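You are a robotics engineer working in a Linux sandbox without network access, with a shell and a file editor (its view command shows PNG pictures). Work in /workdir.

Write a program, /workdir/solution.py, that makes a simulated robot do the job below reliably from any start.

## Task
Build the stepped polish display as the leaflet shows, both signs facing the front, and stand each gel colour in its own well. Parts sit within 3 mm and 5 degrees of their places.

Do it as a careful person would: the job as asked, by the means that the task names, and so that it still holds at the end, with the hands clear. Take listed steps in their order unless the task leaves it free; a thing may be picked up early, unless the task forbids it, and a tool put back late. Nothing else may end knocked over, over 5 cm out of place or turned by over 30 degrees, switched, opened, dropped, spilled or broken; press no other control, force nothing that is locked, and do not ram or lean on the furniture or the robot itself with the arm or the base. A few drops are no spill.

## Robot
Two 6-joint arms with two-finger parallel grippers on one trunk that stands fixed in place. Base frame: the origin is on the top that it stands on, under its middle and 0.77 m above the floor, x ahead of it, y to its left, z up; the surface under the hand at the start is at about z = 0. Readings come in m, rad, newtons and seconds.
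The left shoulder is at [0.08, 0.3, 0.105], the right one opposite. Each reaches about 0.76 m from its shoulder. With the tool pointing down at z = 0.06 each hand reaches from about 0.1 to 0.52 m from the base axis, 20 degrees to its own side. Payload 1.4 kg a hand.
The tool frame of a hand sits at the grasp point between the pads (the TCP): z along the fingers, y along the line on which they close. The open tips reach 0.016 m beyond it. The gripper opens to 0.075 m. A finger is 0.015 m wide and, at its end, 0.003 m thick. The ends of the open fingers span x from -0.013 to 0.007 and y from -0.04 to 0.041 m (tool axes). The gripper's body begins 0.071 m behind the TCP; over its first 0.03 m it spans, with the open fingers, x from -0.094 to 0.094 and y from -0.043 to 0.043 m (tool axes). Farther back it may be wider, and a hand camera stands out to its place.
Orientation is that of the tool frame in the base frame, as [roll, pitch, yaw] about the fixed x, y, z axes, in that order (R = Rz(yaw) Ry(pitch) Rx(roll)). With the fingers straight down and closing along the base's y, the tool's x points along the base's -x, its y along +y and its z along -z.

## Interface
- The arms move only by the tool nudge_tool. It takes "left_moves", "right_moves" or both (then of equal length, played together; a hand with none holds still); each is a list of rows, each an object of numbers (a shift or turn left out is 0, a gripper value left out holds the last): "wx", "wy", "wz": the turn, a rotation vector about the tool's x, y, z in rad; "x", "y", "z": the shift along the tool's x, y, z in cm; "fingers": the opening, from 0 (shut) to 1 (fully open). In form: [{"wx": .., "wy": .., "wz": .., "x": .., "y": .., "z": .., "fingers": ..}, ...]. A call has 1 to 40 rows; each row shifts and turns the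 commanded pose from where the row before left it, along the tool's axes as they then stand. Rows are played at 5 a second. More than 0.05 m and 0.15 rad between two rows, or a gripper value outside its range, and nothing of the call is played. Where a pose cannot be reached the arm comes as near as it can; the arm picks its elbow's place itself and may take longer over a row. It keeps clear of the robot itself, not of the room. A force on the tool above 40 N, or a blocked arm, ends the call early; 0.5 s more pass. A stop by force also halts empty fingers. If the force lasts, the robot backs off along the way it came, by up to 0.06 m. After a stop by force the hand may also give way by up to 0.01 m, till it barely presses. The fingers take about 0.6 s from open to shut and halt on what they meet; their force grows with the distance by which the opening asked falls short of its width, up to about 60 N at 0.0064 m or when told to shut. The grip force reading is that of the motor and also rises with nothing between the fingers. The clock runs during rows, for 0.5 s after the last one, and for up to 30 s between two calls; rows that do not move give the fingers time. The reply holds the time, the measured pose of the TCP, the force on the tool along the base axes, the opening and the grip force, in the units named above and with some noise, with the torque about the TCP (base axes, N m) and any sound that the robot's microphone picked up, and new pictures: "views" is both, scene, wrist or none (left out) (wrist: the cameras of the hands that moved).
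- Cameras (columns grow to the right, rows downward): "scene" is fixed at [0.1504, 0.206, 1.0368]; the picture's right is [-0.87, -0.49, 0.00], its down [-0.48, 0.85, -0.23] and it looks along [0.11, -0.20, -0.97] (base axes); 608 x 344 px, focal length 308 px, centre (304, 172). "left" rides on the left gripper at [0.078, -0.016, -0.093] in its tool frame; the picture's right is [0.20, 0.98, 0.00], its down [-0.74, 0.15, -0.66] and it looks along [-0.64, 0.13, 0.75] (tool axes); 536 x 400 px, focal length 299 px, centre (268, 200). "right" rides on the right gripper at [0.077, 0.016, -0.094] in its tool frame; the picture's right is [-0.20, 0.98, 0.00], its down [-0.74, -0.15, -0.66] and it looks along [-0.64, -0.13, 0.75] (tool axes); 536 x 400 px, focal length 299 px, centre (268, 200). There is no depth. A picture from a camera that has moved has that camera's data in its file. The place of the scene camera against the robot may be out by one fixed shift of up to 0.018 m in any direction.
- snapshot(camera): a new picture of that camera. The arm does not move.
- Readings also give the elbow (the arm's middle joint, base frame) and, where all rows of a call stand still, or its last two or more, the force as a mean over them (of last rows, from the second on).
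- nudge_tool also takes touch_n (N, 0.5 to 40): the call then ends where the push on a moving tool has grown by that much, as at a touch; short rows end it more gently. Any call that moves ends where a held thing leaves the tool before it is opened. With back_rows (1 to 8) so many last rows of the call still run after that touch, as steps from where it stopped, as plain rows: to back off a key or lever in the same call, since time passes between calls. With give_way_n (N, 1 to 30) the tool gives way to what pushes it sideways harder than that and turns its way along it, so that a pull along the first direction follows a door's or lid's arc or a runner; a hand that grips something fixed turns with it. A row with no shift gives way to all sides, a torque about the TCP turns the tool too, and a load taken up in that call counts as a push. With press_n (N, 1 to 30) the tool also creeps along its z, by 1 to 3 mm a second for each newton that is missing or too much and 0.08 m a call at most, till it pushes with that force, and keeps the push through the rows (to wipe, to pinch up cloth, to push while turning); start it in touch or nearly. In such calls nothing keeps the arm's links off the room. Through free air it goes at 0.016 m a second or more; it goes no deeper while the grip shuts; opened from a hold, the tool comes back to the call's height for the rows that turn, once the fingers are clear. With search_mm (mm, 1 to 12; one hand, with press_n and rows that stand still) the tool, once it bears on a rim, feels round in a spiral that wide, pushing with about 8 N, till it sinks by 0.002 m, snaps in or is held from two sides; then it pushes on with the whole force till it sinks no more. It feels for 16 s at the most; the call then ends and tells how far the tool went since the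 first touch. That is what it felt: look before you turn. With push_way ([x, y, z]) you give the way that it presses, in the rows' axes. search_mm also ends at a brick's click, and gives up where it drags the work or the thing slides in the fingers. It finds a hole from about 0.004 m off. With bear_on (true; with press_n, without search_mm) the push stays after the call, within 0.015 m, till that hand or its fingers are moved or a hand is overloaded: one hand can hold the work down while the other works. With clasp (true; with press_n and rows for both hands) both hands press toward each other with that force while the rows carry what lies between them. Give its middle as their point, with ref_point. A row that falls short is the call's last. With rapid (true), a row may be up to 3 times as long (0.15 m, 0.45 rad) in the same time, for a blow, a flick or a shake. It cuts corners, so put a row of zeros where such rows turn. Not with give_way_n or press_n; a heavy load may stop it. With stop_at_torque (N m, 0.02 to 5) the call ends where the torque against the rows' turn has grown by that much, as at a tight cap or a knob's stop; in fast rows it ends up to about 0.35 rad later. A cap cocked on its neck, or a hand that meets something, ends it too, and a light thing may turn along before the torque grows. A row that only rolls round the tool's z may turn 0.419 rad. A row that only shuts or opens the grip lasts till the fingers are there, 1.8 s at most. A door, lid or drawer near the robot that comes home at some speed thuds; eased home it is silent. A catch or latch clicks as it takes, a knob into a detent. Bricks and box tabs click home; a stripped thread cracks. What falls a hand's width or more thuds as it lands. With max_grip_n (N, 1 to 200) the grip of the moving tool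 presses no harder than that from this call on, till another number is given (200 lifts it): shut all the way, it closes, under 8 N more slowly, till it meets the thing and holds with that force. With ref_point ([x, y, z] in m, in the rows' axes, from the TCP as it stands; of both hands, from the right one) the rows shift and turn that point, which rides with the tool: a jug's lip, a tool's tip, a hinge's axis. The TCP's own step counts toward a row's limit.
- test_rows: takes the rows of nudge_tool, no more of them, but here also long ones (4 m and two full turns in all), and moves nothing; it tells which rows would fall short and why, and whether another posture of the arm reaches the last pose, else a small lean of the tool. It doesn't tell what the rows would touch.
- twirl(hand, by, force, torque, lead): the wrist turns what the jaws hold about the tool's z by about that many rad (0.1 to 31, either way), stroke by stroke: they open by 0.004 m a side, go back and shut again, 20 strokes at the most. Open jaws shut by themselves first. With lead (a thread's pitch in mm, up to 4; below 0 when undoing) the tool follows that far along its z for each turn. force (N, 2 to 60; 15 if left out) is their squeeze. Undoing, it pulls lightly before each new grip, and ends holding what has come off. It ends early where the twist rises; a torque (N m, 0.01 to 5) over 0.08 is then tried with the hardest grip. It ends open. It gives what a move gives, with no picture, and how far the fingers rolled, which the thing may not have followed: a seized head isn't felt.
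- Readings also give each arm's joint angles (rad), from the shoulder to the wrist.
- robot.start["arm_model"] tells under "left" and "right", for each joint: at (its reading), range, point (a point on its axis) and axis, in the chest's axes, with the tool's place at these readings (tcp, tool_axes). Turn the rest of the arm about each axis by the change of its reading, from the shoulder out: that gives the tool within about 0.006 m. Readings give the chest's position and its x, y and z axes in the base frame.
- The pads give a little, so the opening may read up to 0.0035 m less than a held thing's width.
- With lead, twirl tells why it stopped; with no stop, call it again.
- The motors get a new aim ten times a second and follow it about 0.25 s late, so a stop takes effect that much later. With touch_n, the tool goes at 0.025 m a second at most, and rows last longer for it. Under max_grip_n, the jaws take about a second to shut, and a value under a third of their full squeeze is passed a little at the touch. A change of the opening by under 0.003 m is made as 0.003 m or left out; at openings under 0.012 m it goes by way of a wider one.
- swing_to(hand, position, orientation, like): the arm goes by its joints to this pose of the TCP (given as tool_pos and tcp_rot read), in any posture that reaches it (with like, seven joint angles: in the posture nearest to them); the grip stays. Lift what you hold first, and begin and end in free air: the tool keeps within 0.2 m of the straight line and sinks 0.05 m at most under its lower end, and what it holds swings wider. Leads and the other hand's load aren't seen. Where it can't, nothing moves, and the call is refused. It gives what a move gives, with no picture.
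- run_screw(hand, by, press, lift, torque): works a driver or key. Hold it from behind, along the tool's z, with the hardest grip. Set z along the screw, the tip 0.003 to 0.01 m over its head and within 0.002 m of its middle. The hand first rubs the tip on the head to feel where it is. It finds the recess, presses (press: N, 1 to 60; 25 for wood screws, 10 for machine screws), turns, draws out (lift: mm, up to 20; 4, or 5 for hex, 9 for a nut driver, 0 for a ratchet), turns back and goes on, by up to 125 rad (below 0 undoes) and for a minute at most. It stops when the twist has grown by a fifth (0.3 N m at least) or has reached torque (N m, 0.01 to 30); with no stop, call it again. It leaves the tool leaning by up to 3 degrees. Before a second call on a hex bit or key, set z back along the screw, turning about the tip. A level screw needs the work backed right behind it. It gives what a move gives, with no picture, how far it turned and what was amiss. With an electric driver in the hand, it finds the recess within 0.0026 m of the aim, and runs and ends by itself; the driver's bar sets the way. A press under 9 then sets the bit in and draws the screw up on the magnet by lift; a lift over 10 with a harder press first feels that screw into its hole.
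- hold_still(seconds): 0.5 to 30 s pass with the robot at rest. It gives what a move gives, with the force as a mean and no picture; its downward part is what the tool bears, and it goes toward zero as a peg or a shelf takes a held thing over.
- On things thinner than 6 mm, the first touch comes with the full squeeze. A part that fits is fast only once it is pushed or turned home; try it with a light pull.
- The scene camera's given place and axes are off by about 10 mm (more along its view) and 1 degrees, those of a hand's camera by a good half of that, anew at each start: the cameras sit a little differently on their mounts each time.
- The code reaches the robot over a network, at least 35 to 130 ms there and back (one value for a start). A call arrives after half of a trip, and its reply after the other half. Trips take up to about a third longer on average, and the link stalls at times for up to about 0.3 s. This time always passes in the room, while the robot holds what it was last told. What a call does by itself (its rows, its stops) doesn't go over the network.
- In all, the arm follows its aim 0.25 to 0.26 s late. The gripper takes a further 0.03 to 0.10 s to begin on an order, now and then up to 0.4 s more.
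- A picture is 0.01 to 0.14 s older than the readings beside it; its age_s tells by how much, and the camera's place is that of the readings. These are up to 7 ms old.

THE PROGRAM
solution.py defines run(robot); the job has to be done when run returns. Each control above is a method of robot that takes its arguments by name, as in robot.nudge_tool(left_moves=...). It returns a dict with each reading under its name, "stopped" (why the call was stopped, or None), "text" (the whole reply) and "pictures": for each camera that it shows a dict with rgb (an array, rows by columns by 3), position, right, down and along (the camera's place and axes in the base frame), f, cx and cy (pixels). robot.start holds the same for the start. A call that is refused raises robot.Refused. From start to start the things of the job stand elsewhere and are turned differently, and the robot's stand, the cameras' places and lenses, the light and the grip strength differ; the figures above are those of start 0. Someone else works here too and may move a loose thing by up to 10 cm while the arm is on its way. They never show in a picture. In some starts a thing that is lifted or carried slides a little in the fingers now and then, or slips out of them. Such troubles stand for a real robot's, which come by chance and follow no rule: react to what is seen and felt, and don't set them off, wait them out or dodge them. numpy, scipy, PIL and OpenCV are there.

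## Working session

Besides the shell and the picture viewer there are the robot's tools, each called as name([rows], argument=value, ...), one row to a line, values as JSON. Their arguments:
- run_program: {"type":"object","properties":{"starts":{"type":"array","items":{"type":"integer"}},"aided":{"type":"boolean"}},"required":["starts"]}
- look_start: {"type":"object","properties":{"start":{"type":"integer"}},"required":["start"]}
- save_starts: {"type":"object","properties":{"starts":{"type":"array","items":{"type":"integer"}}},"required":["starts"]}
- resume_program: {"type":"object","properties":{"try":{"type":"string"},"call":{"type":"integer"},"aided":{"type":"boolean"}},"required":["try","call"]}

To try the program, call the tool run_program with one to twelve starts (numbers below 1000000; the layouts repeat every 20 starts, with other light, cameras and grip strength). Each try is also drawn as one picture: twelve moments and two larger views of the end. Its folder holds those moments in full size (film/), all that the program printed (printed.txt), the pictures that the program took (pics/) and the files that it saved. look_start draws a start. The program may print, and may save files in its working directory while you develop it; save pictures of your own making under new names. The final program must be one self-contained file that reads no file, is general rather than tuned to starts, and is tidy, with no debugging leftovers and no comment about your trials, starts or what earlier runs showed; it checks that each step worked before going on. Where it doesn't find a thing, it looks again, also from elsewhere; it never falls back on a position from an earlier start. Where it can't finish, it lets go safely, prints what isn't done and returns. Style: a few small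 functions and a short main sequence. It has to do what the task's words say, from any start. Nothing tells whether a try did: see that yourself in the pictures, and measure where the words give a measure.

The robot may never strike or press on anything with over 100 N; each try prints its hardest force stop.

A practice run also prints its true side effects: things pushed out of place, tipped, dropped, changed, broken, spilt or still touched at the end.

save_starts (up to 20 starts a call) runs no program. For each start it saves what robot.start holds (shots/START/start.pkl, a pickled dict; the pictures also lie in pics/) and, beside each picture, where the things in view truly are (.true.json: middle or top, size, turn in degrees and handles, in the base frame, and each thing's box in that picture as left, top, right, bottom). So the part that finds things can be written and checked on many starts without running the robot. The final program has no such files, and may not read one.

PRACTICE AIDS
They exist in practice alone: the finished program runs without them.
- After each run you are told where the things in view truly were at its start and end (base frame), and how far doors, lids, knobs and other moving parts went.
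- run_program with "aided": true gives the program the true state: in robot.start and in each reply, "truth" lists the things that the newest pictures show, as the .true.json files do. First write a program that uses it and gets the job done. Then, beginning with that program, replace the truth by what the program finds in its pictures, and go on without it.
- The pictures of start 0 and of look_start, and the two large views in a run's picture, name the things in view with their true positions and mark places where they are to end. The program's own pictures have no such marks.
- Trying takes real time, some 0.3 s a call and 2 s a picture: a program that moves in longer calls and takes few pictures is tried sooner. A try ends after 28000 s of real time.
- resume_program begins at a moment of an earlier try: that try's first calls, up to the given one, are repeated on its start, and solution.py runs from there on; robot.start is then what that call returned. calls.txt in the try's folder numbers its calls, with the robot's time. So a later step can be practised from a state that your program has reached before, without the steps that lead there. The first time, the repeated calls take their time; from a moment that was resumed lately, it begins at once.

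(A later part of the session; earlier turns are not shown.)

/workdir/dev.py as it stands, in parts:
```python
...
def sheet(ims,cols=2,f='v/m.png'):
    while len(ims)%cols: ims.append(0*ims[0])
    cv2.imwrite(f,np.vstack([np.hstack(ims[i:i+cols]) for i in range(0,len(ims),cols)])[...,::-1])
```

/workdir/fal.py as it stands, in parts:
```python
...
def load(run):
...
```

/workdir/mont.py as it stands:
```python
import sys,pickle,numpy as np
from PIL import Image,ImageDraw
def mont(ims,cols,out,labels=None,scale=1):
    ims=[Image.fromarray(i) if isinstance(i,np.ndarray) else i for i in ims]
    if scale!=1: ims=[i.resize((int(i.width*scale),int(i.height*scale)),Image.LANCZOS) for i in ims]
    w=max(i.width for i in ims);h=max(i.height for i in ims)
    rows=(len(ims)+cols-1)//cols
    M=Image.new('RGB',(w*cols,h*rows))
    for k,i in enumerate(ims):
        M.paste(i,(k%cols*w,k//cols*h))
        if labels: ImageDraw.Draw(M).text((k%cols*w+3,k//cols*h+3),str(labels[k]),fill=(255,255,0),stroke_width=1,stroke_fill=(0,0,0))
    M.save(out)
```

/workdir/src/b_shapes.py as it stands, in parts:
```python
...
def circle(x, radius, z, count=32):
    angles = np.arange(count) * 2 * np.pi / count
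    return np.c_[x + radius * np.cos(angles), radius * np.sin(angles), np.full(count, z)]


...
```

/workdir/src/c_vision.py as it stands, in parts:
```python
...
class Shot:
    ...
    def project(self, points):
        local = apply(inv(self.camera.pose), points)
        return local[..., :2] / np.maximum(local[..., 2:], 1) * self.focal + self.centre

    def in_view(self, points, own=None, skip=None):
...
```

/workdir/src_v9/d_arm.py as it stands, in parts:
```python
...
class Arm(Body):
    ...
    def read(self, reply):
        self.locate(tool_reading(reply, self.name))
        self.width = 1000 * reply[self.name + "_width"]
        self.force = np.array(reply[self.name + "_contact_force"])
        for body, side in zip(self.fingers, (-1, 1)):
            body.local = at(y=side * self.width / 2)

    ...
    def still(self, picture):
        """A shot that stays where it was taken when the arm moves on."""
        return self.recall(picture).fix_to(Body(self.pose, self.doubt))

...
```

```bash
cd /workdir; grep -n "===== left side panel" runs/057_start72/log.txt | head -20; sed -n '/===== left side panel/,$p' runs/057_start72/log.txt | cut -c1-190 | head -150
```

```text
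30: ===== left side panel
110: ===== left side panel
237: ===== left side panel
391: ===== left side panel
545: ===== left side panel
699: ===== left side panel
829: ===== left side panel
 ===== left side panel
 chose right 0.33 (286.8 -380.7 41.9 y-177.5 t150.0)
#5 reach (301.7 -379.5 3.9 y-87.3 t0.1) 0.9 346
#6 reach (302.4 -380.0 3.9 y-87.4 t0.1) 0.88 337
   over [ -7.32  -0.59 -12.62  -0.06  -0.06   0.06]
   down [ 0.12 -0.26  0.01 -0.12 -0.07  0.17]
 take 5.5 [ 0.13 -0.36  0.01 -0.12 -0.07  0.17]
#7 held 0.8 186 [-0.89  0.09 -0.04  0.12  0.1   0.05]
 chose right -2.7 (251.1 124.2 44.0 y179.5 t150.0)
#8 held 0.82 185 [-0.12  0.02 -0.06  0.01 -0.3   0.1 ]
#9 align [0.97, 0.85]
    is [ 2.98 -2.79 18.89 -0.96 -1.2   0.58]
#10 held 0.82 182 [ 0.28 -0.05  0.28 -0.05  0.12  0.02]
#11 align [0.99, 0.81]
    is [ 0.37 -3.85 19.88 -3.09 -0.17  0.24]
     peck 1 10 [-0.05 -3.01 -4.36] [-0.01 -3.  ] [ 0.1 -0.3 -0.8]
     peck -1 10 [-0.69 -0.17 -4.39] [-0.04  3.5 ] [-0.1 -0.7 -0.5]
   push [-1.47  0.27  1.75] [-0.62  0.27  1.58] [-0.2  0.  -0.3]
   push [-1.49  0.6   1.08] [-0.77  0.6   0.28] [0.1 0.7 1.7]
#12 free
   sits PANEL 0.86 337 13.5 [-0.47  0.78 -0.01  0.42 -4.28  0.51]
 chose left -3.0 (240.1 31.0 205.0 y179.7 t145.0)
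#13 view [0.86, 0.24]
   sits PANEL 0.95 296 8.13 [ 7.49  2.66 -0.67  0.55 -4.65  0.04]
 chose left -3.0 (179.8 114.1 150.0 y139.7 t155.0)
#14 view [0.87, 0.3]
   sits PANEL 0.91 391 11.95 [ 2.14 -0.48  0.53 -0.19 -4.89  0.06]
 chose right -3.0 (180.9 -41.9 150.0 y-140.4 t155.0)
#15 view [0.89, 0.9]
   sits PANEL 0.9 245 10.09 [-0.04  0.12  0.18  0.   -4.79  0.06]
#16 astray (266.2 125.8 6.1 y-90.3 t3.4) 0.52 1200
 FAILED complete the left side panel does not sit in its place
#17 locate (255.0 29.4 0.0 y-90.6 t0.0) 0.98 476 0.98
#18 locate (255.2 29.8 0.0 y89.4 t0.0) 0.84 481 0.84
#19 locate (255.1 29.7 0.0 y-90.5 t0.0) 0.98 475 0.98
#20 locate (255.3 29.7 0.0 y89.5 t0.0) 0.83 481 0.83
#21 locate (255.5 29.6 0.0 y89.4 t0.0) 0.84 482 0.84
#22 locate (254.9 29.6 0.0 y-90.5 t0.0) 0.98 475 0.98
#23 locate (255.1 30.1 0.0 y-95.2 t0.0) 0.33 479 0.33
#24 locate (262.7 29.1 0.0 y84.1 t0.0) 0.29 502 0.29
 hues red 0.09/0.92 yellow 0.01/1.44 pink 0.02/1.15 blue 0.01/1.10 black 0.05/1.75 orange 0.03/1.26 white 0.06/1.15 green 0.06/1.64 brown 0.06/0.92 teal 0.05/2.00 grey 0.02/1.29 purple 0.09/
#25 found 
   PANEL (302.2 -430.5 4.0 y-87.0 t0.0) 0.69 
   red (235.3 -273.1 4.2 y0.0 t0.0) 0.71 
   yellow (293.8 -215.2 4.1 y0.0 t0.0) 0.71 
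   pink (351.8 -215.4 3.8 y0.0 t0.0) 0.69 
   blue (293.4 -273.1 3.7 y0.0 t0.0) 0.68 
   black (353.8 -157.4 3.5 y0.0 t0.0) 0.66 
   orange (422.1 -150.7 3.5 y0.0 t0.0) 0.64 
   white (294.8 -157.7 4.1 y0.0 t0.0) 0.64 
   green (410.4 -273.8 3.6 y0.0 t0.0) 0.64 
   brown (235.6 -214.6 4.1 y0.0 t0.0) 0.63 
   teal (236.3 -155.7 4.0 y0.0 t0.0) 0.61 
   grey (351.5 -273.4 3.8 y0.0 t0.0) 0.60 
   purple (411.1 -215.5 3.5 y0.0 t0.0) 0.59 
   HEADER (297.6 -478.6 4.0 y-177.4 t1.3) 0.66
#26 found 
   SHELF (307.7 306.8 12.0 y91.7 t0.0) 0.97 
   SHELF (381.2 307.3 12.0 y93.1 t0.0) 0.95 
   SHELF (235.3 306.4 12.0 y93.8 t0.0) 0.87 
   PRICE (441.3 313.7 3.8 y-87.1 t1.4) 0.57
#27 fallen 900 15 (290.7 181.6 5.3 y175.1 t90.0) 0.44 0.62 1686
#28 fallen 900 15 (290.7 176.1 -13.0 y116.6 t85.9) 0.41 0.58 1855
#29 fallen 900 15 (291.5 198.1 23.0 y-3.9 t90.9) 0.41 0.55 1823
#30 fallen 900 15 (284.9 125.7 3.9 y-91.5 t99.2) 0.36 0.49 2606
#31 fallen 900 15 (374.9 181.9 -2.9 y-95.7 t92.1) 0.33 0.46 1825
#32 fallen 900 15 (348.0 221.9 -1.0 y141.2 t86.3) 0.3 0.42 2247
#33 fallen 900 15 (283.4 126.2 4.0 y90.1 t75.5) 0.27 0.38 3101
#34 fallen 900 15 (376.0 240.9 -2.8 y-62.9 t90.4) 0.24 0.33 2180
#35 fallen 170 15 (290.9 181.6 6.1 y-94.1 t98.9) 0.41 0.58 1822
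#36 fallen 170 15 (284.9 125.7 3.9 y-91.5 t99.2) 0.36 0.49 2606
#37 fallen 170 15 (374.4 181.6 -3.8 y-89.4 t99.5) 0.33 0.47 2088
#38 fallen 170 15 (350.3 207.0 4.8 y-49.8 t91.4) 0.3 0.42 2560
#39 fallen 170 15 (366.6 416.2 9.9 y-72.8 t103.5) 0.29 0.41 1253
#40 fallen 170 15 (219.5 229.2 -4.3 y9.3 t95.9) 0.29 0.39 1956
#41 fallen 170 15 (283.4 126.2 4.0 y90.1 t75.5) 0.27 0.38 3101
#42 fallen 170 15 (224.4 218.9 1.9 y-32.5 t95.9) 0.25 0.36 2371
#43 found 
   PANEL (447.7 -652.1 4.0 y27.2 t0.0) 0.51
#44 found
 ===== left side panel
 chose right 0.42 (289.2 -431.2 42.0 y-177.0 t150.0)
#45 reach (303.3 -430.6 4.0 y-87.5 t0.1) 0.89 343
#46 reach (304.3 -430.2 4.0 y-87.3 t0.0) 0.93 337
   over [ -6.42   0.62 -12.27  -0.07   0.11  -0.04]
   down [-1.78 -1.24 -1.34  0.06 -0.17  0.04]
 take 5.2 [-1.29  0.   -0.04  0.05 -0.19  0.05]
#47 held 0.89 175 [-1.15  0.06 -0.13  0.04 -0.2   0.09]
 chose right -2.69 (250.9 124.5 44.8 y179.3 t149.6)
#48 held 0.86 180 [ 0.07  0.03 -0.02 -0.05 -0.12  0.07]
#49 align [0.65, 0.85]
    is [ 7.66 -1.22 23.23 -0.26 -1.85  0.22]
#50 held 0.87 180 [ 0.1  -0.    0.06 -0.07 -0.05 -0.03]
#51 align [0.69, 0.86]
    is [ 6.04 -1.85 20.58 -2.49 -1.41  0.19]
     peck 1 10 [ 3.78 -3.34  1.83] [-0.01 -3.  ] [ 0.2 -2.5  4.9]
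#52 held 0.83 180 [-0.05 -0.01  0.19  0.02  0.22  0.03]
#53 align [0.75, 0.81]
       seen [ 4.83 -2.2   3.18]
     peck 1 10 [ 5.22 -1.82  1.6 ] [-0.29 -3.09] [ 0.3 -2.2  5.3]
     peck 1 10 [ 5.47 -2.    0.32] [ 0.59 -2.99] [ 1.5 -1.9  4.6]
#54 held 0.78 180 [ 0.08 -0.02  0.03 -0.05 -0.06 -0.01]
#55 align [0.74, 0.76]
       seen [ 5.56 -2.25  0.76]
     peck 1 10 [ 5.51 -1.8   0.6 ] [-0.58 -2.87] [ 0.7 -4.2  4. ]
     peck 1 10 [ 5.28 -1.91  0.08] [ 0.14 -3.25] [-0.9 -6.3  2.8]
#56 held 0.8 181 [-0.17  0.01 -0.   -0.07  0.11  0.07]
#57 align [0.76, 0.82]
       seen [ 5.55 -1.97  0.81]
     peck 1 10 [ 4.45 -1.3   0.88] [ 0.5  -2.76] [ 0.3 -1.9  5.1]
     peck 1 10 [ 2.7  -1.51  1.11] [-1.   -3.08] [ 0.7 -1.7  4.4]
#58 held 0.8 179 [ 0.09 -0.02  0.09 -0.04  0.01 -0.02]
#59 align [0.69, 0.79]
       seen [-0.38 -6.59  2.55]
     peck 1 10 [-0.46 -4.04  2.48] [ 0.98 -3.16] [-1.3 -2.9  3.2]
     peck 1 10 [-0.77 -3.78  2.83] [-0.41 -2.66] [ 0.8 -0.2  6.3]
#60 held 0.77 179 [ 0.07 -0.02  0.18  0.    0.15 -0.02]
#61 align [0.69, 0.75]
       seen [ 0.31 -4.95  2.77]
     peck 1 10 [ 0.59 -3.82  2.57] [-0.49 -3.35] [-0.6 -2.5  5.4]
     peck 1 10 [ 0.63 -3.19  2.5 ] [ 1.2  -2.83] [-1.5 -2.2  4.2]
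#62 held 0.88 179 [-0.04  0.02 -0.17 -0.03 -0.13 -0.06]
#63 align [0.71, 0.86]
       seen [-0.47 -5.84  2.66]
     peck 1 10 [-0.23 -4.65  2.78] [-1.33 -2.87] [-0.8 -1.5  5.5]
     peck 1 10 [-0.25 -4.67  2.72] [ 0.72 -3.38] [-2.  -1.   5.3]
#64 held 0.84 178 [ 0.16 -0.01  0.07 -0.03 -0.04 -0.05]
#65 align [0.72, 0.83]
       seen [-0.86 -6.8   2.98]
     peck 1 10 [-0.27 -5.32  2.95] [ 0.32 -2.56] [-1.9  0.   5.5]
     peck 1 10 [-0.41 -5.38  2.78] [-1.29 -3.27] [-1.5 -2.   5. ]
#66 held 0.86 180 [-0.05 -0.01 -0.09 -0.02 -0.05  0.  ]
#67 align [0.75, 0.85]
       seen [-0.97 -6.95  2.92]
     peck 1 10 [-0.68 -5.65  2.91] [ 1.61 -3.07] [-1.3 -1.8  6. ]
#68 held 0.84 181 [ 0.07 -0.01  0.01 -0.03 -0.04  0.02]
#69 align [0.61, 0.85]
    is [ 6.57 -1.09 13.44 -0.96 -0.01  0.05]
#70 held 0.85 181 [ 0.21 -0.02  0.14 -0.02 -0.04  0.  ]
#71 align [0.63, 0.84]
    is [ 4.71 -1.47 14.64 -3.35 -1.03 -0.54]
     peck 1 10 [ 0.34 -2.89  0.34] [ 0. -3.] [1.9 0.6 0.6]
#72 held 0.8 182 [ 0.    0.    0.06  0.01  0.05 -0.03]
#73 align [0.72, 0.8]
       seen [-0.1  -7.22  2.02]
     peck 1 10 [-0.11 -5.85  1.37] [-0.41 -3.13] [-0.7 -0.2  2.7]
     peck 1 10 [ 0.08 -5.55  1.53] [ 0.85 -2.98] [0.8 0.  4.3]
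#74 held 0.77 182 [-0.06 -0.03 -0.05  0.01 -0.   -0.06]
#75 align [0.73, 0.78]
       seen [-0.55 -8.47  2.41]
```

```bash
cd /workdir; sed -n '/===== pink/,$p' runs/057_start78/log.txt | cut -c1-260 | head -40; echo; sed -n '/===== price/,$p' runs/057_start88/log.txt | cut -c1-260 | head -40
```

```text
 ===== pink
 chose right 0.65 (312.0 -208.4 64.0 y-165.0 t152.0)
#155 reach (312.8 -207.9 4.0 y15.0 t0.0) 0.85 172
#156 reach (312.8 -207.8 4.0 y15.0 t0.0) 0.92 180
   over [ -6.76  -0.73 -12.63  -0.04  -0.     0.12]
   down [-0.33  0.27 -0.62 -0.16 -0.02  0.33]
 take 17.2 [-0.26  0.7  -0.66 -0.23 -0.12 -0.03]
#157 held 0.93 165 [-0.64 -0.04  0.3  -0.21  0.56  0.  ]
 colour pink [(0.0, 'pink'), (0.58, 'grey'), (0.61, 'white')]
 chose right -2.79 (206.8 94.6 90.4 y-165.4 t152.4)
 TROUBLE right stopped in row 7 (right hand): the held thing left the tool; the commanded pose is now the measured one (187.0 -97.4 157.2 y-167.5 t156.3) (202.4 95.1 120.4 y-167.2 t154.0)
 FAILED complete the right arm did not get there: stopped in row 7 (right hand): the held thing left the tool; the commanded pose is now the measured one
#158 locate (252.9 31.3 0.0 y-90.6 t0.0) 0.84 170 0.87
#159 locate (247.2 29.7 0.0 y89.8 t0.0) 0.59 187 0.48
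#160 locate (252.9 31.3 0.0 y-90.6 t0.0) 0.84 170 0.87
#161 locate (245.0 31.0 0.0 y89.4 t0.0) 0.5 185 0.45
#162 locate (275.3 14.0 0.0 y176.7 t0.0) 0.3 220 0.36
#163 locate (274.0 21.9 0.0 y-3.7 t0.0) 0.27 222 0.31
#164 locate (384.9 11.4 0.0 y168.1 t0.0) 0.3 329 0.32
#165 locate (369.9 13.2 0.0 y-12.0 t0.0) 0.27 343 0.33
 hues orange 0.01/1.50 yellow 0.00/1.50 red 0.04/1.68
#166 found 
   orange (362.6 -155.9 3.5 y0.0 t0.0) 0.83 
   yellow (246.1 -214.1 4.2 y0.0 t0.0) 0.69 
   red (188.2 -271.8 4.1 y0.0 t0.0) 0.68
#167 found
#168 found
#169 found
#170 found
#171 found
 ===== pink
 hues orange 0.00/1.66 yellow 0.00/1.47 red 0.08/1.77
#172 found 
   orange (362.9 -156.2 3.4 y0.0 t0.0) 0.83 
   yellow (246.2 -214.3 4.1 y0.0 t0.0) 0.72 
   red (188.2 -272.1 4.0 y0.0 t0.0) 0.67
#173 found
#174 found
#175 found
#176 found

 ===== price sign
 chose left -3.0 (400.4 340.2 103.9 y176.3 t155.0)
#70 read (436.0 339.1 3.9 y-94.0 t2.2) 0.97 119 1.05
 chose left 5.0 (437.3 339.0 35.8 y86.0 t177.8)
#71 reach (432.3 337.7 4.0 y-93.8 t2.3) 0.93 70
#72 reach (432.3 337.7 4.0 y-93.8 t2.2) 0.97 70
   over [ -1.09   0.15 -15.79  -0.29   0.1   -0.16]
   down [-0.79  0.39 -0.65 -0.23  0.09 -0.27]
 take 3.1 [-0.07  0.17  0.01  0.05  0.03  0.25]
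#73 held 0.86 49 [-0.59 -0.02 -0.   -0.05  0.   -0.01]
 chose left -1.68 (162.4 25.1 38.0 y91.2 t179.9)
 TROUBLE left stopped in row 8 (left hand): the held thing left the tool; the commanded pose is now the measured one (271.5 327.8 123.1 y85.8 t172.6) (164.9 42.3 67.6 y91.1 t175.9)
 FAILED complete the left arm did not get there: stopped in row 8 (left hand): the held thing left the tool; the commanded pose is now the measured one
#74 locate (249.1 26.2 0.0 y-88.9 t0.0) 0.96 206 0.93
#75 locate (243.0 25.9 0.0 y91.2 t0.0) 0.55 226 0.48
#76 locate (273.3 20.3 0.0 y175.2 t0.0) 0.28 262 0.26
#77 locate (259.5 19.9 0.0 y-5.1 t0.0) 0.32 201 0.29
#78 locate (420.2 -2.3 0.0 y157.3 t0.0) 0.22 302 0.32
#79 locate (436.6 -1.7 0.0 y-22.4 t0.0) 0.22 301 0.27
#80 locate (275.6 26.6 0.0 y88.8 t0.0) 0.24 239 0.32
#81 locate (276.4 21.0 0.0 y-91.1 t0.0) 0.18 274 0.29
 hues red 0.23/1.02 yellow 0.01/1.76 blue 0.02/0.98 pink 0.01/0.79 black 0.01/1.96 orange 0.01/1.04 brown 0.02/1.02 teal 0.00/2.03 white 0.01/0.79 green 0.00/1.70 grey 0.00/1.40 purple 0.01/0.98
#82 found 
   red (249.6 -271.5 4.3 y0.0 t0.0) 0.78 
   yellow (307.8 -225.9 3.9 y0.0 t0.0) 0.76 
   blue (308.5 -271.3 3.5 y0.0 t0.0) 0.73 
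   pink (365.5 -212.8 3.8 y0.0 t0.0) 0.73 
   black (367.1 -154.2 3.5 y0.0 t0.0) 0.69 
   orange (425.0 -153.8 3.4 y0.0 t0.0) 0.68 
   brown (238.5 -215.0 3.9 y0.0 t0.0) 0.68 
   teal (248.9 -154.4 4.1 y0.0 t0.0) 0.67 
   white (307.2 -155.3 4.1 y0.0 t0.0) 0.67 
   green (425.1 -270.6 3.5 y0.0 t0.0) 0.65 
   grey (365.9 -270.9 3.7 y0.0 t0.0) 0.61 
   purple (424.9 -212.3 3.7 y0.0 t0.0) 0.58
#83 found
#84 found
#85 found
#86 found
#87 found
```

```bash
cd /workdir; for d in runs/04[5-9]_* runs/05*; do awk -v d=$d '/=====/{n=$0; k++} /left the tool/ && /TROUBLE/{print d, "step", k, n, substr($0, index($0,"measured one"), 50)}' $d/log.txt 2>/dev/null; done; ls -d runs/04[5-9]_* runs/05* | sed 's/_start.*//' | uniq -c | tr '\n' ' '
```

```text
runs/045_start29 step   measured one (348.9 46.1 64.7 y-82.5 t165.5) (348.
runs/046_start21 step 1  ===== left side panel measured one (260.7 30.7 81.5 y-179.8 t153.8) (261
runs/047_start0 step   measured one (289.0 90.6 90.2 y172.1 t161.9) (289.
runs/051_start51 step 3  ===== front shelf measured one (231.0 268.2 67.8 y86.6 t178.4) (231.
runs/052_start54 step 2  ===== right side panel measured one (267.1 -46.7 95.1 y-179.7 t147.4) (25
runs/052_start55 step   measured one (278.8 103.4 85.6 y172.1 t178.0) (275
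runs/052_start58 step 3  ===== front shelf measured one (172.0 363.0 71.4 y-81.7 t178.4) (189
runs/052_start60 step   measured one (390.2 -30.4 66.5 y76.1 t167.3) (388.
runs/057_start70 step 4  ===== right side panel measured one (252.1 -55.6 123.8 y176.3 t151.9) (24
runs/057_start78 step 16  ===== pink measured one (187.0 -97.4 157.2 y-167.5 t156.3) (2
runs/057_start79 step 2  ===== right side panel measured one (314.3 -378.7 164.9 y-178.6 t159.3) (
runs/057_start88 step 7  ===== price sign measured one (271.5 327.8 123.1 y85.8 t172.6) (164
      8 runs/045       3 runs/046       6 runs/047       4 runs/048      10 runs/049       1 runs/050       8 runs/051       9 runs/052       3 runs/053       1 runs/054       3 runs/055      10 runs/056      12 runs/057 
```

```bash
cd /workdir; ls runs/057_start78 runs/057_start88 | grep -v "^o[0-9]" | head -40; ls runs/057_start78/film; grep -n "left the tool" runs/057_start78/calls.txt runs/057_start88/calls.txt | cut -c1-200; tail -3 runs/057_start78/calls.txt | cut -c1-200; cat dev.py fal.py ed.py mo.py
```

```text
runs/057_start78:
calls.txt
film
film.png
log.txt
pics
printed.txt
scenes.pkl
solution.py

runs/057_start88:
calls.txt
film
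film.png
log.txt
pics
printed.txt
scenes.pkl
solution.py
00_0s.png
01_28s.png
02_100s.png
03_156s.png
04_203s.png
05_286s.png
06_383s.png
07_539s.png
08_676s.png
09_834s.png
10_1151s.png
11_1242s.png
927 1235.8 s snapshot
928 1240.7 s nudge_tool
929 1242.1 s nudge_tool
import glob,pickle,time,json,sys
for f in sorted(glob.glob('/workdir/src/*.py')): exec(compile(open(f).read(),f,'exec'))
from mont import mont
np.set_printoptions(precision=2,suppress=True,linewidth=200)
def overlay(shot,things,s=1.5,gamma=1):
    im=cv2.resize((255*(shot.rgb/255)**gamma).astype(np.uint8),None,fx=s,fy=s,interpolation=cv2.INTER_CUBIC).copy()
    for t in things:
        r=shot.edges(t)
        if not len(r):continue
        px,n=shot.trace(t.pose,r);m=shot.match(t.pose,r,2);ok=(m[2]>.1)&(abs(((m[0]-px)*n).sum(1))<.9)
        for u,o in zip(px,ok): cv2.circle(im,tuple(np.round(((u+.5)*s-.5)*16).astype(int)),10,(0,255,0) if o else (255,0,0),-1,cv2.LINE_AA,4)
    return im

class R: pass
def truth(st):
    d={'things':list({(t['name'],tuple(t['centre'])):t for f in glob.glob(f'/workdir/shots/{st%20}/pics/*.true.json') for t in json.load(open(f))['things']}.values())}
    return [(t['name'],at(1000*t['centre'][0],1000*t['centre'][1],1000*t['foot_top_z'][0],t['yaw'])) for t in d['things']]
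def P(T): return '(%.1f %.1f %.1f y%.1f t%.1f)'%(*T[:3,3],heading(T),tilt(T))
def load_cal(run,st,sel=None):
    import os
    start,log=pickle.load(open(f'/workdir/runs/{run:03d}_start{st}/log.pkl','rb'))
    r=R();r.start=start;arms=[Arm(r,n) for n in ('left','right')];f=f'/workdir/runs/{run:03d}_start{st}/cal.pkl'
    if not os.path.exists(f):
        sel=sel or [0,1,3,8,12,14]
        for a in arms: calibrate_camera(a,[log[a.name][k] for k in sel])
        base,who=calibrate([(a,log[a.name][k]) for a in arms for k in sel])
        pickle.dump((base,[(a.errors,a.camera.local) for a in arms]),open(f,'wb'))
    base,c=pickle.load(open(f,'rb'))
    for a,(e,cam) in zip(arms,c): a.adopt(e);a.camera.local=cam
    return arms,log,base
def LOG(*a,**k): pass
def NAME(t): return t.colour or [n for n in ('PANEL','SHELF','HEADER','PRICE','BOTTLE','BASE') if globals()[n] is t.shape][0]
def pics_of(run):
    out=[]
    for f in sorted(glob.glob(f'/workdir/runs/{run}/pics/*.png'),key=lambda f:int(f.split('/')[-1].split('_')[0])):
        d=json.load(open(f[:-4]+'.json'));d['rgb']=cv2.imread(f)[...,::-1].copy();d['file']=f;out.append(d)
    return out
def pic_for(run,pics,k):
    o=cv2.resize(cv2.imread(f'/workdir/runs/{run}/o{k:03d}.jpg')[...,::-1],(67,50),interpolation=cv2.INTER_AREA).astype(float)
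    for p in pics:
        if 'small' not in p: p['small']=cv2.resize(p['rgb'],(67,50),interpolation=cv2.INTER_AREA).astype(float)
    return min(pics,key=lambda p:abs(p['small']-o).mean())

def scenes(run):
    import os
    out={};f=open(f'/workdir/runs/{run}/scenes.pkl','rb');ixf=f'/workdir/runs/{run}/sums.pkl'
    if not os.path.exists(ixf): pickle.dump({int(cv2.imread(p).sum()):p for p in glob.glob(f'/workdir/runs/{run}/pics/*.png')},open(ixf,'wb'))
    sums=pickle.load(open(ixf,'rb'))
    while True:
        try: d=pickle.load(f)
        except EOFError: return out
        d['file']=sums.get(d['sum']);out[d['k']]=d
def scene(d):
    sh=lambda n:None if n is None else FINGERS[int(n[1])] if n[0]=='F' else globals()[n]
    bs=[Body(l,db,sh(n)) for l,db,n,*_ in d['bodies']]
    for b,(_,_,_,p,h,c,su,se) in zip(bs,d['bodies']): b.parent=None if p is None else bs[p];b.home,b.colour,b.support,b.seen=h,c,su,se
    return Shot(dict(rgb=cv2.imread(d['file'])[...,::-1].copy(),f=d['f'],cx=d['c'][0],cy=d['c'][1]),bs[d['cam']],[bs[i] for i in d['blockers']]),[bs[i] for i in d['things']]
def sheet(ims,cols=2,f='v/m.png'):
    while len(ims)%cols: ims.append(0*ims[0])
    cv2.imwrite(f,np.vstack([np.hstack(ims[i:i+cols]) for i in range(0,len(ims),cols)])[...,::-1])
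from dev import *
import os,re,ast
def groups(run):
    out=[]
    for p in pics_of(run):
        p['cam']=p['file'].split('_')[-1][:-4]
        if out and out[-1]['cam']==p['cam'] and norm(np.subtract(out[-1]['position'],p['position']))<.004: out[-1]=p
        else: out.append(p)
    return out
def load(run):
    st=int(run.split('start')[1]);r=R();r.start=pickle.load(open(f'shots/{st%20}/start.pkl','rb'))
    cell=Cell(r);g=groups(run);g=[p for p in g if not p['file'].split('/')[-1].startswith('000')]
    f=f'runs/{run}/cal.pkl'
    if not os.path.exists(f):
        views=[(getattr(cell,p['cam']),p) for p in g[:12]]
        for a in cell.arms: calibrate_camera(a,[p for o,p in views if o is a])
        assert calibrate(views) is not None
        pickle.dump([(a.errors,a.camera.local) for a in cell.arms],open(f,'wb'))
    for a,(e,c) in zip(cell.arms,pickle.load(open(f,'rb'))): a.adopt(e);a.camera.local=c;a.doubt=spread(1.5,.35)
    return cell,g
def cases(run):
    cell,g=load(run);sc=scenes(run);L=open(f'runs/{run}/log.txt').read().split('\n')
    num=lambda f:int(f.split('/')[-1].split('_')[0])
    for i,l in enumerate(L):
        if l.startswith(' DROP'):
            ks=[];truth=None
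            for m in L[i:]:
                if re.match(r'#\d+ locate',m): ks.append(int(m[1:].split()[0]))
                if m.startswith(' TRUTH'): truth=ast.literal_eval(m[7:]);break
            if not truth: continue
            a=num(sc[ks[0]]['file']);b=min([num(p['file']) for p in g if p['cam']=='scene' and num(p['file'])>a])
            pics=[p for p in g if a<=num(p['file'])<b and p['cam']!='scene']
            _,disp=scene(sc[ks[-1]])
            yield cell,pics,disp,truth
if __name__=='__main__':
    out=[]
    for s in range(6):
        run=f'047_start{s}'
        for cell,pics,disp,truth in cases(run):
            shots=[]
            for p in pics:
                a=getattr(cell,p['cam']);a.local=a.expected;sh=a.still(p);shots.append((p,sh.camera.pose,[(b.pose,b.shape) for b in sh.blockers]))
            names={id(globals()[n]):n for n in ('BASE','PANEL','SHELF','WRIST')};names.update({id(f):i for i,f in enumerate(FINGERS)})
            out.append(dict(run=run,truth=truth,disp=[(b.pose,names[id(b.shape)]) for b in disp],shots=[(p,c,[(T,names[id(s)]) for T,s in bl]) for p,c,bl in shots]))
            print(run,len(pics),truth)
    pickle.dump(out,open('fal.pkl','wb'))
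def sub(f,a,b,c=1):
    f='/workdir/src/'+f;s=open(f).read();assert s.count(a)>=1,(f,a);open(f,'w').write(s.replace(a,b,c))
def func(f,name,new):
    import re
    f='/workdir/src/'+f;s=open(f).read()
    m=re.search(r'^def %s\(.*?(?=^\S|\Z)'%name,s,re.S|re.M);m=re.search(r'^def %s\([^\n]*\n(?:(?:[ ][^\n]*|)\n)*'%name,s,re.M);assert m,name
    tail='\n\n' if m.end()<len(s) else ''
    open(f,'w').write(s[:m.start()]+(new.strip('\n')+'\n'+tail if new.strip() else '')+s[m.end():])
import sys,cv2,numpy as np
run=sys.argv[1];ims=[cv2.imread(f'runs/{run}/o{int(k):03d}.jpg') for k in sys.argv[2:]]
ims=[cv2.putText(im,k,(8,28),0,1,(0,255,255),2) for im,k in zip(ims,sys.argv[2:])]
cols=2 if len(ims)<=4 else 3
if len(ims)>4: ims=[cv2.resize(i,None,fx=.667,fy=.667,interpolation=cv2.INTER_AREA) for i in ims]
while len(ims)%cols: ims.append(0*ims[0])
cv2.imwrite('v/m.png',np.vstack([np.hstack(ims[i:i+cols]) for i in range(0,len(ims),cols)]))
```

```bash
cd /workdir; cat ex22.py ex23.py; python3 - <<'E'
import cv2,numpy as np
a=cv2.imread('runs/057_start78/film/11_1242s.png');import glob
b=cv2.imread(sorted(glob.glob('runs/057_start88/film/*'))[-1]);print(a.shape,b.shape)
cv2.imwrite('v/m.png',np.vstack([a,b]))
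E
```

```text
import random
_go=go;_dropped=set();_rng=random.Random()
def go(cell,arm,goal,opening=None):
    k=len(cell.built)
    if arm.load and arm.load.shape is PANEL and k not in _dropped and arm.width<10 and arm.load.parent:
        _dropped.add(k)
        play=arm.play
        def cut(path,opening=None):
            y0=cell.base.pose[1,3]
            ok=[i for i,T in enumerate(path) if norm((T-path[-1])[:3,3])<70 and i<40] or [len(path)-1]
            n=_rng.choice(ok)+1
            arm.play=play
            rows=arm.rows(path[:n]);rows[-3]['fingers']=.5
            arm.read(arm.robot.nudge_tool(**{arm.name+'_moves':rows[:40]}));arm.command=path[:n][:40][-1]
            LOG('DROP',P(arm.load.pose))
            arm.grip(55)
            with contextlib.suppress(Failed): arm.play([up(30)@arm.command]*1);arm.play([up(30)@arm.command]*1)
            arm.grip(0)
            raise Failed('dropped')
        arm.play=cut
    return _go(cell,arm,goal,opening)
_recover=recover
def recover(cell):
    try: _recover(cell)
    finally:
        t=cell.left.robot.snapshot(camera='scene').get('truth')
        t=t['things'] if isinstance(t,dict) else t
        LOG('TRUTH',[(x['centre'],x['yaw'],x.get('foot_top_z')) for x in t or [] if 'panel' in x['name']])
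LEAFLET=LEAFLET[:1]

def run(robot):
    cell=Cell(robot)
    for a in cell.arms: park(cell,a)
    giver,taker=cell.right,cell.left
    face=-1
    for yaw_h,s in ((-100,22),(-120,42),(-80,22)):
      T=at(240,0,110,yaw_h)@pitched(face*s)
      for zp,lean in ((105,3),(105,18),(105,33),(140,3),(140,18),(140,33),(80,18)):
        pinch=pitched(-90*face)@tool(zp*face,69,12,180,lean)
        out=[]
        for y,z,l2 in ((-13,38,30),(-13,38,45),(-34,25,30),(-50,22,30),(-57,26,15)):
            g=tool(0,y,z,90,l2)
            if giver.motors(T@pinch)[1]<.03 or taker.motors(T@g)[1]<.03 or taker.motors(T@up(50)@g)[1]<.03: out.append('ik');continue
            a=giver.way([T@pinch])[2::3]+[giver.forward(giver.motors(T@pinch)[0])[0]]
            b=taker.way([T@up(50)@g])[2::3]+[taker.forward(taker.motors(T@up(r)@g)[0])[0] for r in (50,25,0)]
            ra,rb=giver.rows(a),taker.rows(b);zero=dict(x=0.)
            t=robot.test_rows(right_moves=ra+[zero]*len(rb),left_moves=[zero]*len(ra)+rb)['text']
            out.append('ok' if 'every row' in t.lower() else '[%d:%s]'%(len(ra)+len(rb),t[:170]))
        LOG(yaw_h,s,zp,lean,out)
(400, 640, 3) (400, 640, 3)
```

View /workdir/v/m.png

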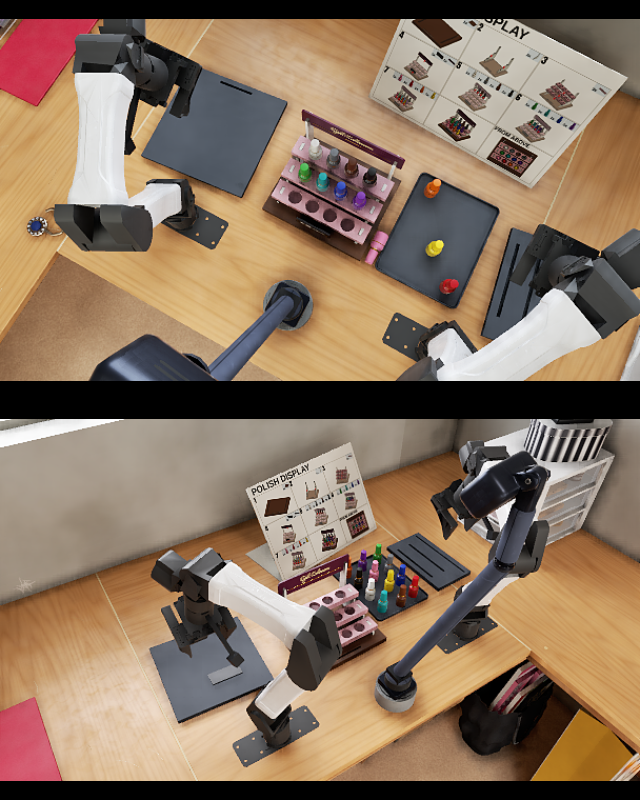

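```bash
cd /workdir; cat > t14.py <<'E'
from fal import *
for run,T in (('057_start88',[272,328,14]),('057_start78',[192,-105,14])):
    cell,g=load(run);ims=[]
    for p in g[-24:]:
        if p['cam']=='scene':continue
        a=getattr(cell,p['cam']);sh=a.still(p);u=sh.project(np.array([T],float))[0]
        if sh.in_view(np.array([T],float))[0]:
            im=p['rgb'].copy();cv2.circle(im,tuple(u.astype(int)),60,(0,255,0),1);ims.append(im)
    print(len(ims));sheet(ims[:6],3,f'v/m{run[-2:]}.png')
E
python3 t14.py
```

```text
8
2
```

View /workdir/v/m88.png

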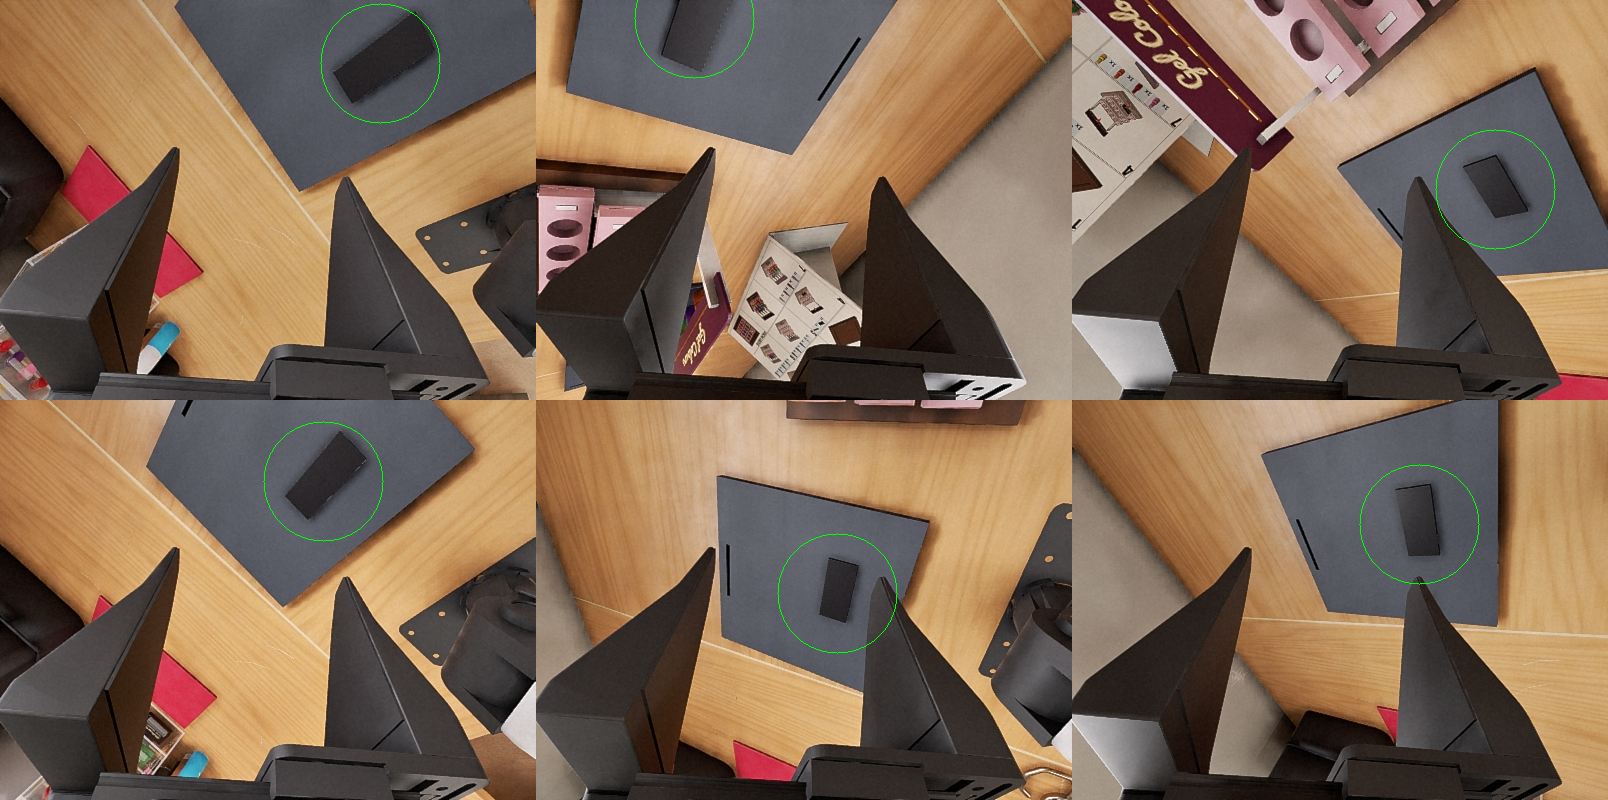

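View /workdir/v/m78.png

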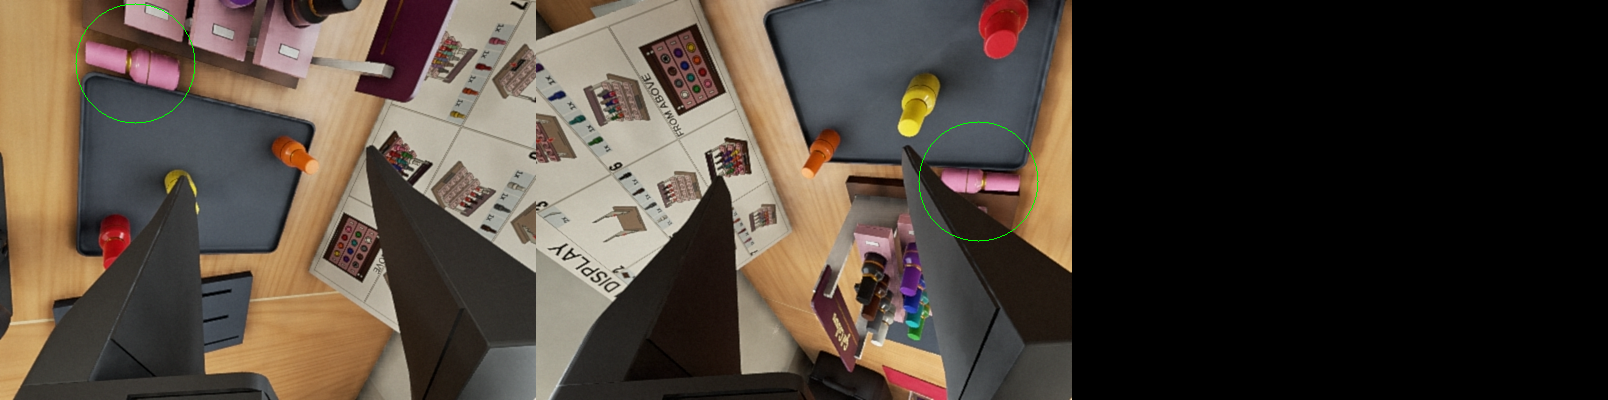

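```bash
cd /workdir; cat > pn.py <<'E'
import glob,re,sys
for d in sorted(glob.glob('runs/05[1-9]_*')+glob.glob('runs/06*')):
    if d[5:8]<sys.argv[1]: continue
    try: L=open(d+'/log.txt').read().split('\n')
    except: continue
    name=None
    for i,l in enumerate(L):
        if '=====' in l: name=l[7:12];arm=None
        if name in('left ','right') and 'free' in l and 'sits' in L[i+1]:
            j=max(k for k in range(i) if L[k].strip().startswith('is '));c=max(k for k in range(i) if 'chose' in L[k])
            f=lambda s:[float(x) for x in re.findall(r'-?\d+\.\d*',s)]
            s=f(L[i+1]);p=f(L[i-1]);np_=sum('peck' in x for x in L[j:i]);nq=sum('push' in x for x in L[j:i])
            print(d[5:],name,L[c].split()[1][0],'is_ry %.1f'%f(L[j])[4],'pecks',np_,nq,'x',p[0],p[3],'z',p[2],p[5],'F',p[6:],'lean %.1f'%s[-2],'<<<' if abs(s[-2])>1.2 else '')
E
python3 pn.py 052
```

```text
052_start51 left  r is_ry -0.4 pecks 2 1 x -0.04 -0.31 z 0.33 0.3 F [-0.2, 1.2, 3.0] lean 0.1 
052_start51 right r is_ry -0.1 pecks 2 1 x 0.27 0.21 z -0.53 -0.12 F [-0.6, 0.4, 1.6] lean 0.2 
052_start54 left  r is_ry -0.3 pecks 2 2 x -1.37 -0.25 z 0.55 1.47 F [-0.6, 1.0, 4.2] lean -0.1 
052_start55 left  r is_ry -0.3 pecks 2 2 x -1.67 -0.73 z 0.96 0.92 F [-0.3, 2.1, 0.2] lean -0.0 
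052_start55 right r is_ry -0.1 pecks 2 1 x -0.28 0.28 z -0.06 -0.06 F [0.0, 0.4, 2.4] lean 0.1 
052_start56 left  r is_ry 0.0 pecks 2 2 x -1.0 -0.12 z 1.33 1.5 F [-1.0, -0.1, 2.2] lean -0.1 
052_start56 right r is_ry -0.3 pecks 2 1 x -0.61 0.07 z -0.3 -0.6 F [1.0, 0.4, 2.6] lean 0.1 
052_start57 left  r is_ry -0.0 pecks 2 1 x -0.19 -0.58 z 0.68 0.38 F [0.1, 0.1, 2.1] lean 0.0 
052_start57 right r is_ry -0.1 pecks 2 1 x -0.54 0.02 z -0.47 -1.36 F [1.1, -0.1, 0.2] lean 0.1 
052_start58 left  r is_ry 0.1 pecks 2 1 x -0.56 0.24 z 0.45 0.63 F [-0.2, 1.1, 0.9] lean -0.1 
052_start58 right r is_ry -0.1 pecks 2 1 x -0.79 0.34 z -0.76 -0.4 F [0.3, 0.4, 0.9] lean 0.1 
052_start59 left  r is_ry -0.2 pecks 3 1 x 0.2 -0.25 z 0.06 -0.46 F [-0.5, 0.7, 0.9] lean -0.0 
052_start59 right r is_ry -0.1 pecks 2 1 x 0.17 0.54 z -0.4 -0.72 F [-1.3, -0.9, 0.4] lean 0.0 
052_start61 left  r is_ry -0.2 pecks 2 2 x -0.52 0.04 z 0.63 1.01 F [0.6, 1.2, 3.8] lean -0.1 
052_start61 right r is_ry -0.3 pecks 2 1 x -0.73 0.64 z 0.58 0.82 F [-2.0, -0.5, 2.5] lean 0.1 
055_start1 left  l is_ry 0.1 pecks 2 1 x 0.32 0.02 z -0.23 -0.03 F [-0.2, -0.6, 0.8] lean -0.1 
055_start1 right r is_ry -0.3 pecks 2 2 x -0.36 0.02 z 0.22 0.43 F [-2.4, -0.7, 3.7] lean 0.2 
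055_start3 left  r is_ry -0.4 pecks 2 1 x -0.38 -0.77 z 0.17 0.5 F [-0.5, 0.3, 1.8] lean -0.0 
056_start54 left  r is_ry 0.0 pecks 2 2 x -0.63 -0.71 z 0.46 1.78 F [-0.7, 0.8, 3.2] lean -0.1 
056_start54 right r is_ry -0.2 pecks 2 1 x 0.49 0.32 z -0.12 0.59 F [-0.7, 0.3, 1.2] lean 0.2 
056_start60 left  r is_ry -0.2 pecks 2 2 x -0.83 -0.22 z 1.13 1.04 F [-1.2, 1.4, 3.6] lean -0.1 
056_start60 right r is_ry -0.6 pecks 2 1 x -0.59 0.47 z 0.6 0.28 F [-0.7, -0.9, 1.4] lean 0.1 
056_start62 left  r is_ry -0.1 pecks 2 1 x -0.59 -0.53 z -0.0 0.09 F [-1.0, -1.9, -1.1] lean -4.7 <<<
056_start62 left  l is_ry 0.4 pecks 2 1 x 0.92 0.77 z -0.14 0.29 F [1.6, 0.6, 3.3] lean -0.1 
056_start62 right r is_ry -0.0 pecks 2 2 x -0.23 1.36 z 1.44 0.8 F [-2.0, 0.1, 4.9] lean -0.1 
056_start63 left  r is_ry -0.3 pecks 2 1 x -0.44 -0.78 z -0.22 0.29 F [-0.4, 0.5, 2.1] lean 0.0 
056_start63 right r is_ry -0.3 pecks 2 1 x -0.34 0.4 z -0.58 -0.4 F [-0.8, -0.2, 2.2] lean 0.2 
056_start64 left  r is_ry -0.4 pecks 2 2 x -0.65 -0.85 z 0.94 1.15 F [0.5, 1.5, 2.9] lean -0.2 
056_start64 right r is_ry -0.2 pecks 2 1 x -0.96 -0.82 z -0.46 1.16 F [0.3, -0.4, 0.8] lean 0.1 
056_start65 left  r is_ry -0.3 pecks 2 2 x -0.79 -0.34 z -0.46 1.2 F [-1.0, 0.4, 1.7] lean -0.1 
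056_start65 right r is_ry 0.0 pecks 2 1 x -1.14 -0.69 z -2.34 -1.39 F [0.4, 0.5, -0.3] lean 0.1 
056_start66 left  r is_ry -0.2 pecks 2 1 x -0.75 -0.53 z -0.43 0.82 F [-0.8, 0.5, 1.0] lean -4.5 <<<
056_start66 left  l is_ry 0.0 pecks 2 1 x 0.5 -0.53 z 1.11 0.89 F [-0.7, -0.2, 1.5] lean -0.1 
056_start66 right r is_ry -0.2 pecks 2 1 x -0.73 0.28 z -0.56 -0.17 F [-1.6, 1.6, 2.8] lean 0.2 
056_start67 left  r is_ry 0.1 pecks 2 1 x -0.58 -0.84 z -0.33 0.68 F [0.3, 0.4, -0.7] lean 3.4 <<<
056_start67 left  l is_ry 0.2 pecks 2 2 x 0.67 0.26 z 1.25 1.06 F [-0.4, 0.1, 2.3] lean -0.1 
056_start67 right r is_ry -0.5 pecks 2 1 x -1.34 -0.63 z -0.15 0.53 F [-0.1, 0.3, 1.6] lean 5.2 <<<
056_start67 right r is_ry -0.1 pecks 2 1 x -1.52 0.02 z -0.43 0.81 F [-0.7, 0.1, 1.3] lean 0.0 
056_start68 left  r is_ry -0.1 pecks 2 2 x -0.83 0.16 z 1.75 1.79 F [-0.6, -0.2, 3.4] lean -0.1 
056_start68 right r is_ry -0.1 pecks 2 1 x -0.36 0.03 z -0.33 -0.0 F [-0.3, -0.3, 2.6] lean 0.2 
056_start69 left  r is_ry -0.5 pecks 2 2 x -0.18 -0.51 z 0.84 1.23 F [-0.1, 1.0, 1.8] lean -0.1 
056_start69 right r is_ry -0.3 pecks 2 1 x 0.83 0.57 z -0.5 0.54 F [-0.1, 1.0, 2.7] lean 0.2 
057_start68 left  r is_ry -0.2 pecks 2 3 x -0.1 0.27 z 1.09 1.97 F [-0.8, 0.0, 2.3] lean -0.1 
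057_start68 right r is_ry -0.4 pecks 2 2 x 0.71 0.17 z -0.16 0.8 F [-0.9, 0.0, 1.9] lean 0.2 
057_start70 left  r is_ry -0.0 pecks 2 1 x -0.29 -0.2 z 0.19 1.09 F [0.4, 0.3, 1.5] lean -2.6 <<<
057_start70 left  l is_ry 0.3 pecks 2 1 x 0.94 0.74 z -0.31 0.01 F [0.5, 0.0, -0.6] lean -4.8 <<<
057_start70 left  l is_ry 0.1 pecks 2 1 x 0.0 -0.36 z -0.02 -0.34 F [-1.0, 1.2, 0.7] lean -0.1 
057_start70 right r is_ry -0.1 pecks 2 1 x -1.16 0.89 z -0.02 0.61 F [-0.9, -1.3, 0.8] lean 0.1 
057_start71 left  r is_ry -0.3 pecks 2 1 x -0.5 -0.31 z 0.25 0.21 F [-0.2, 0.3, 2.2] lean -0.0 
057_start71 right r is_ry -0.3 pecks 2 1 x -1.23 0.14 z -0.19 0.91 F [0.0, 1.5, 1.5] lean 3.4 <<<
057_start71 right r is_ry -0.2 pecks 3 1 x 0.59 0.79 z -0.58 -0.22 F [-1.5, 0.6, 1.7] lean 0.1 
057_start72 left  r is_ry -0.2 pecks 2 2 x -1.49 -0.77 z 1.08 0.28 F [0.1, 0.7, 1.7] lean -4.3 <<<
057_start73 left  r is_ry -0.1 pecks 2 1 x -0.57 -0.09 z 0.61 0.74 F [-0.2, 0.5, 0.1] lean 0.0 
057_start73 right r is_ry -0.2 pecks 2 1 x -1.07 -0.11 z -0.93 -0.4 F [-0.3, 0.2, 0.7] lean 0.2 
057_start74 left  r is_ry -0.3 pecks 2 2 x -0.92 -0.3 z 0.36 1.39 F [0.0, 0.7, 1.6] lean -0.1 
057_start74 right r is_ry -0.3 pecks 2 1 x -0.99 0.31 z -1.58 -1.36 F [-1.4, 0.9, 0.9] lean 0.1 
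057_start75 left  r is_ry -0.3 pecks 2 1 x -1.13 -0.19 z 0.62 0.78 F [-0.1, 0.2, 0.3] lean 0.0 
057_start75 right r is_ry -0.5 pecks 2 1 x -1.73 -0.31 z -0.9 -1.38 F [-0.3, -1.2, 0.9] lean 0.2 
057_start76 left  r is_ry -0.3 pecks 2 2 x 0.16 -0.29 z 0.38 1.45 F [-1.4, -0.2, 2.0] lean -0.1 
057_start76 right r is_ry -0.4 pecks 2 1 x -0.27 0.06 z -1.03 -0.6 F [-0.2, -0.5, 0.5] lean 0.2 
057_start77 left  r is_ry -0.2 pecks 2 1 x -0.31 -0.63 z 0.22 0.99 F [0.2, 0.4, 0.5] lean 0.0 
057_start77 right r is_ry -0.2 pecks 2 2 x -1.02 0.09 z -0.29 1.0 F [0.5, 0.7, 0.2] lean 0.1 
057_start78 left  r is_ry -0.2 pecks 2 1 x -0.58 0.1 z 0.14 0.68 F [0.4, 0.2, 1.5] lean -0.0 
057_start78 right r is_ry -0.2 pecks 3 1 x 1.01 1.44 z -0.77 -0.87 F [-1.2, 0.5, 0.5] lean 0.0 
057_start79 left  r is_ry -0.2 pecks 2 1 x -0.91 -0.79 z 0.05 0.4 F [1.0, 0.0, 0.0] lean -0.1 
057_start79 right r is_ry -0.2 pecks 3 1 x -0.53 -0.3 z -0.12 -0.15 F [0.2, 0.7, 0.3] lean -0.0 
057_start88 left  r is_ry -0.1 pecks 3 1 x -0.92 -0.21 z 0.12 0.58 F [-0.2, 1.3, 0.7] lean -0.0 
057_start88 right r is_ry -0.1 pecks 2 2 x 0.04 0.06 z -1.12 0.77 F [-2.0, 0.6, 3.4] lean 0.2 
```

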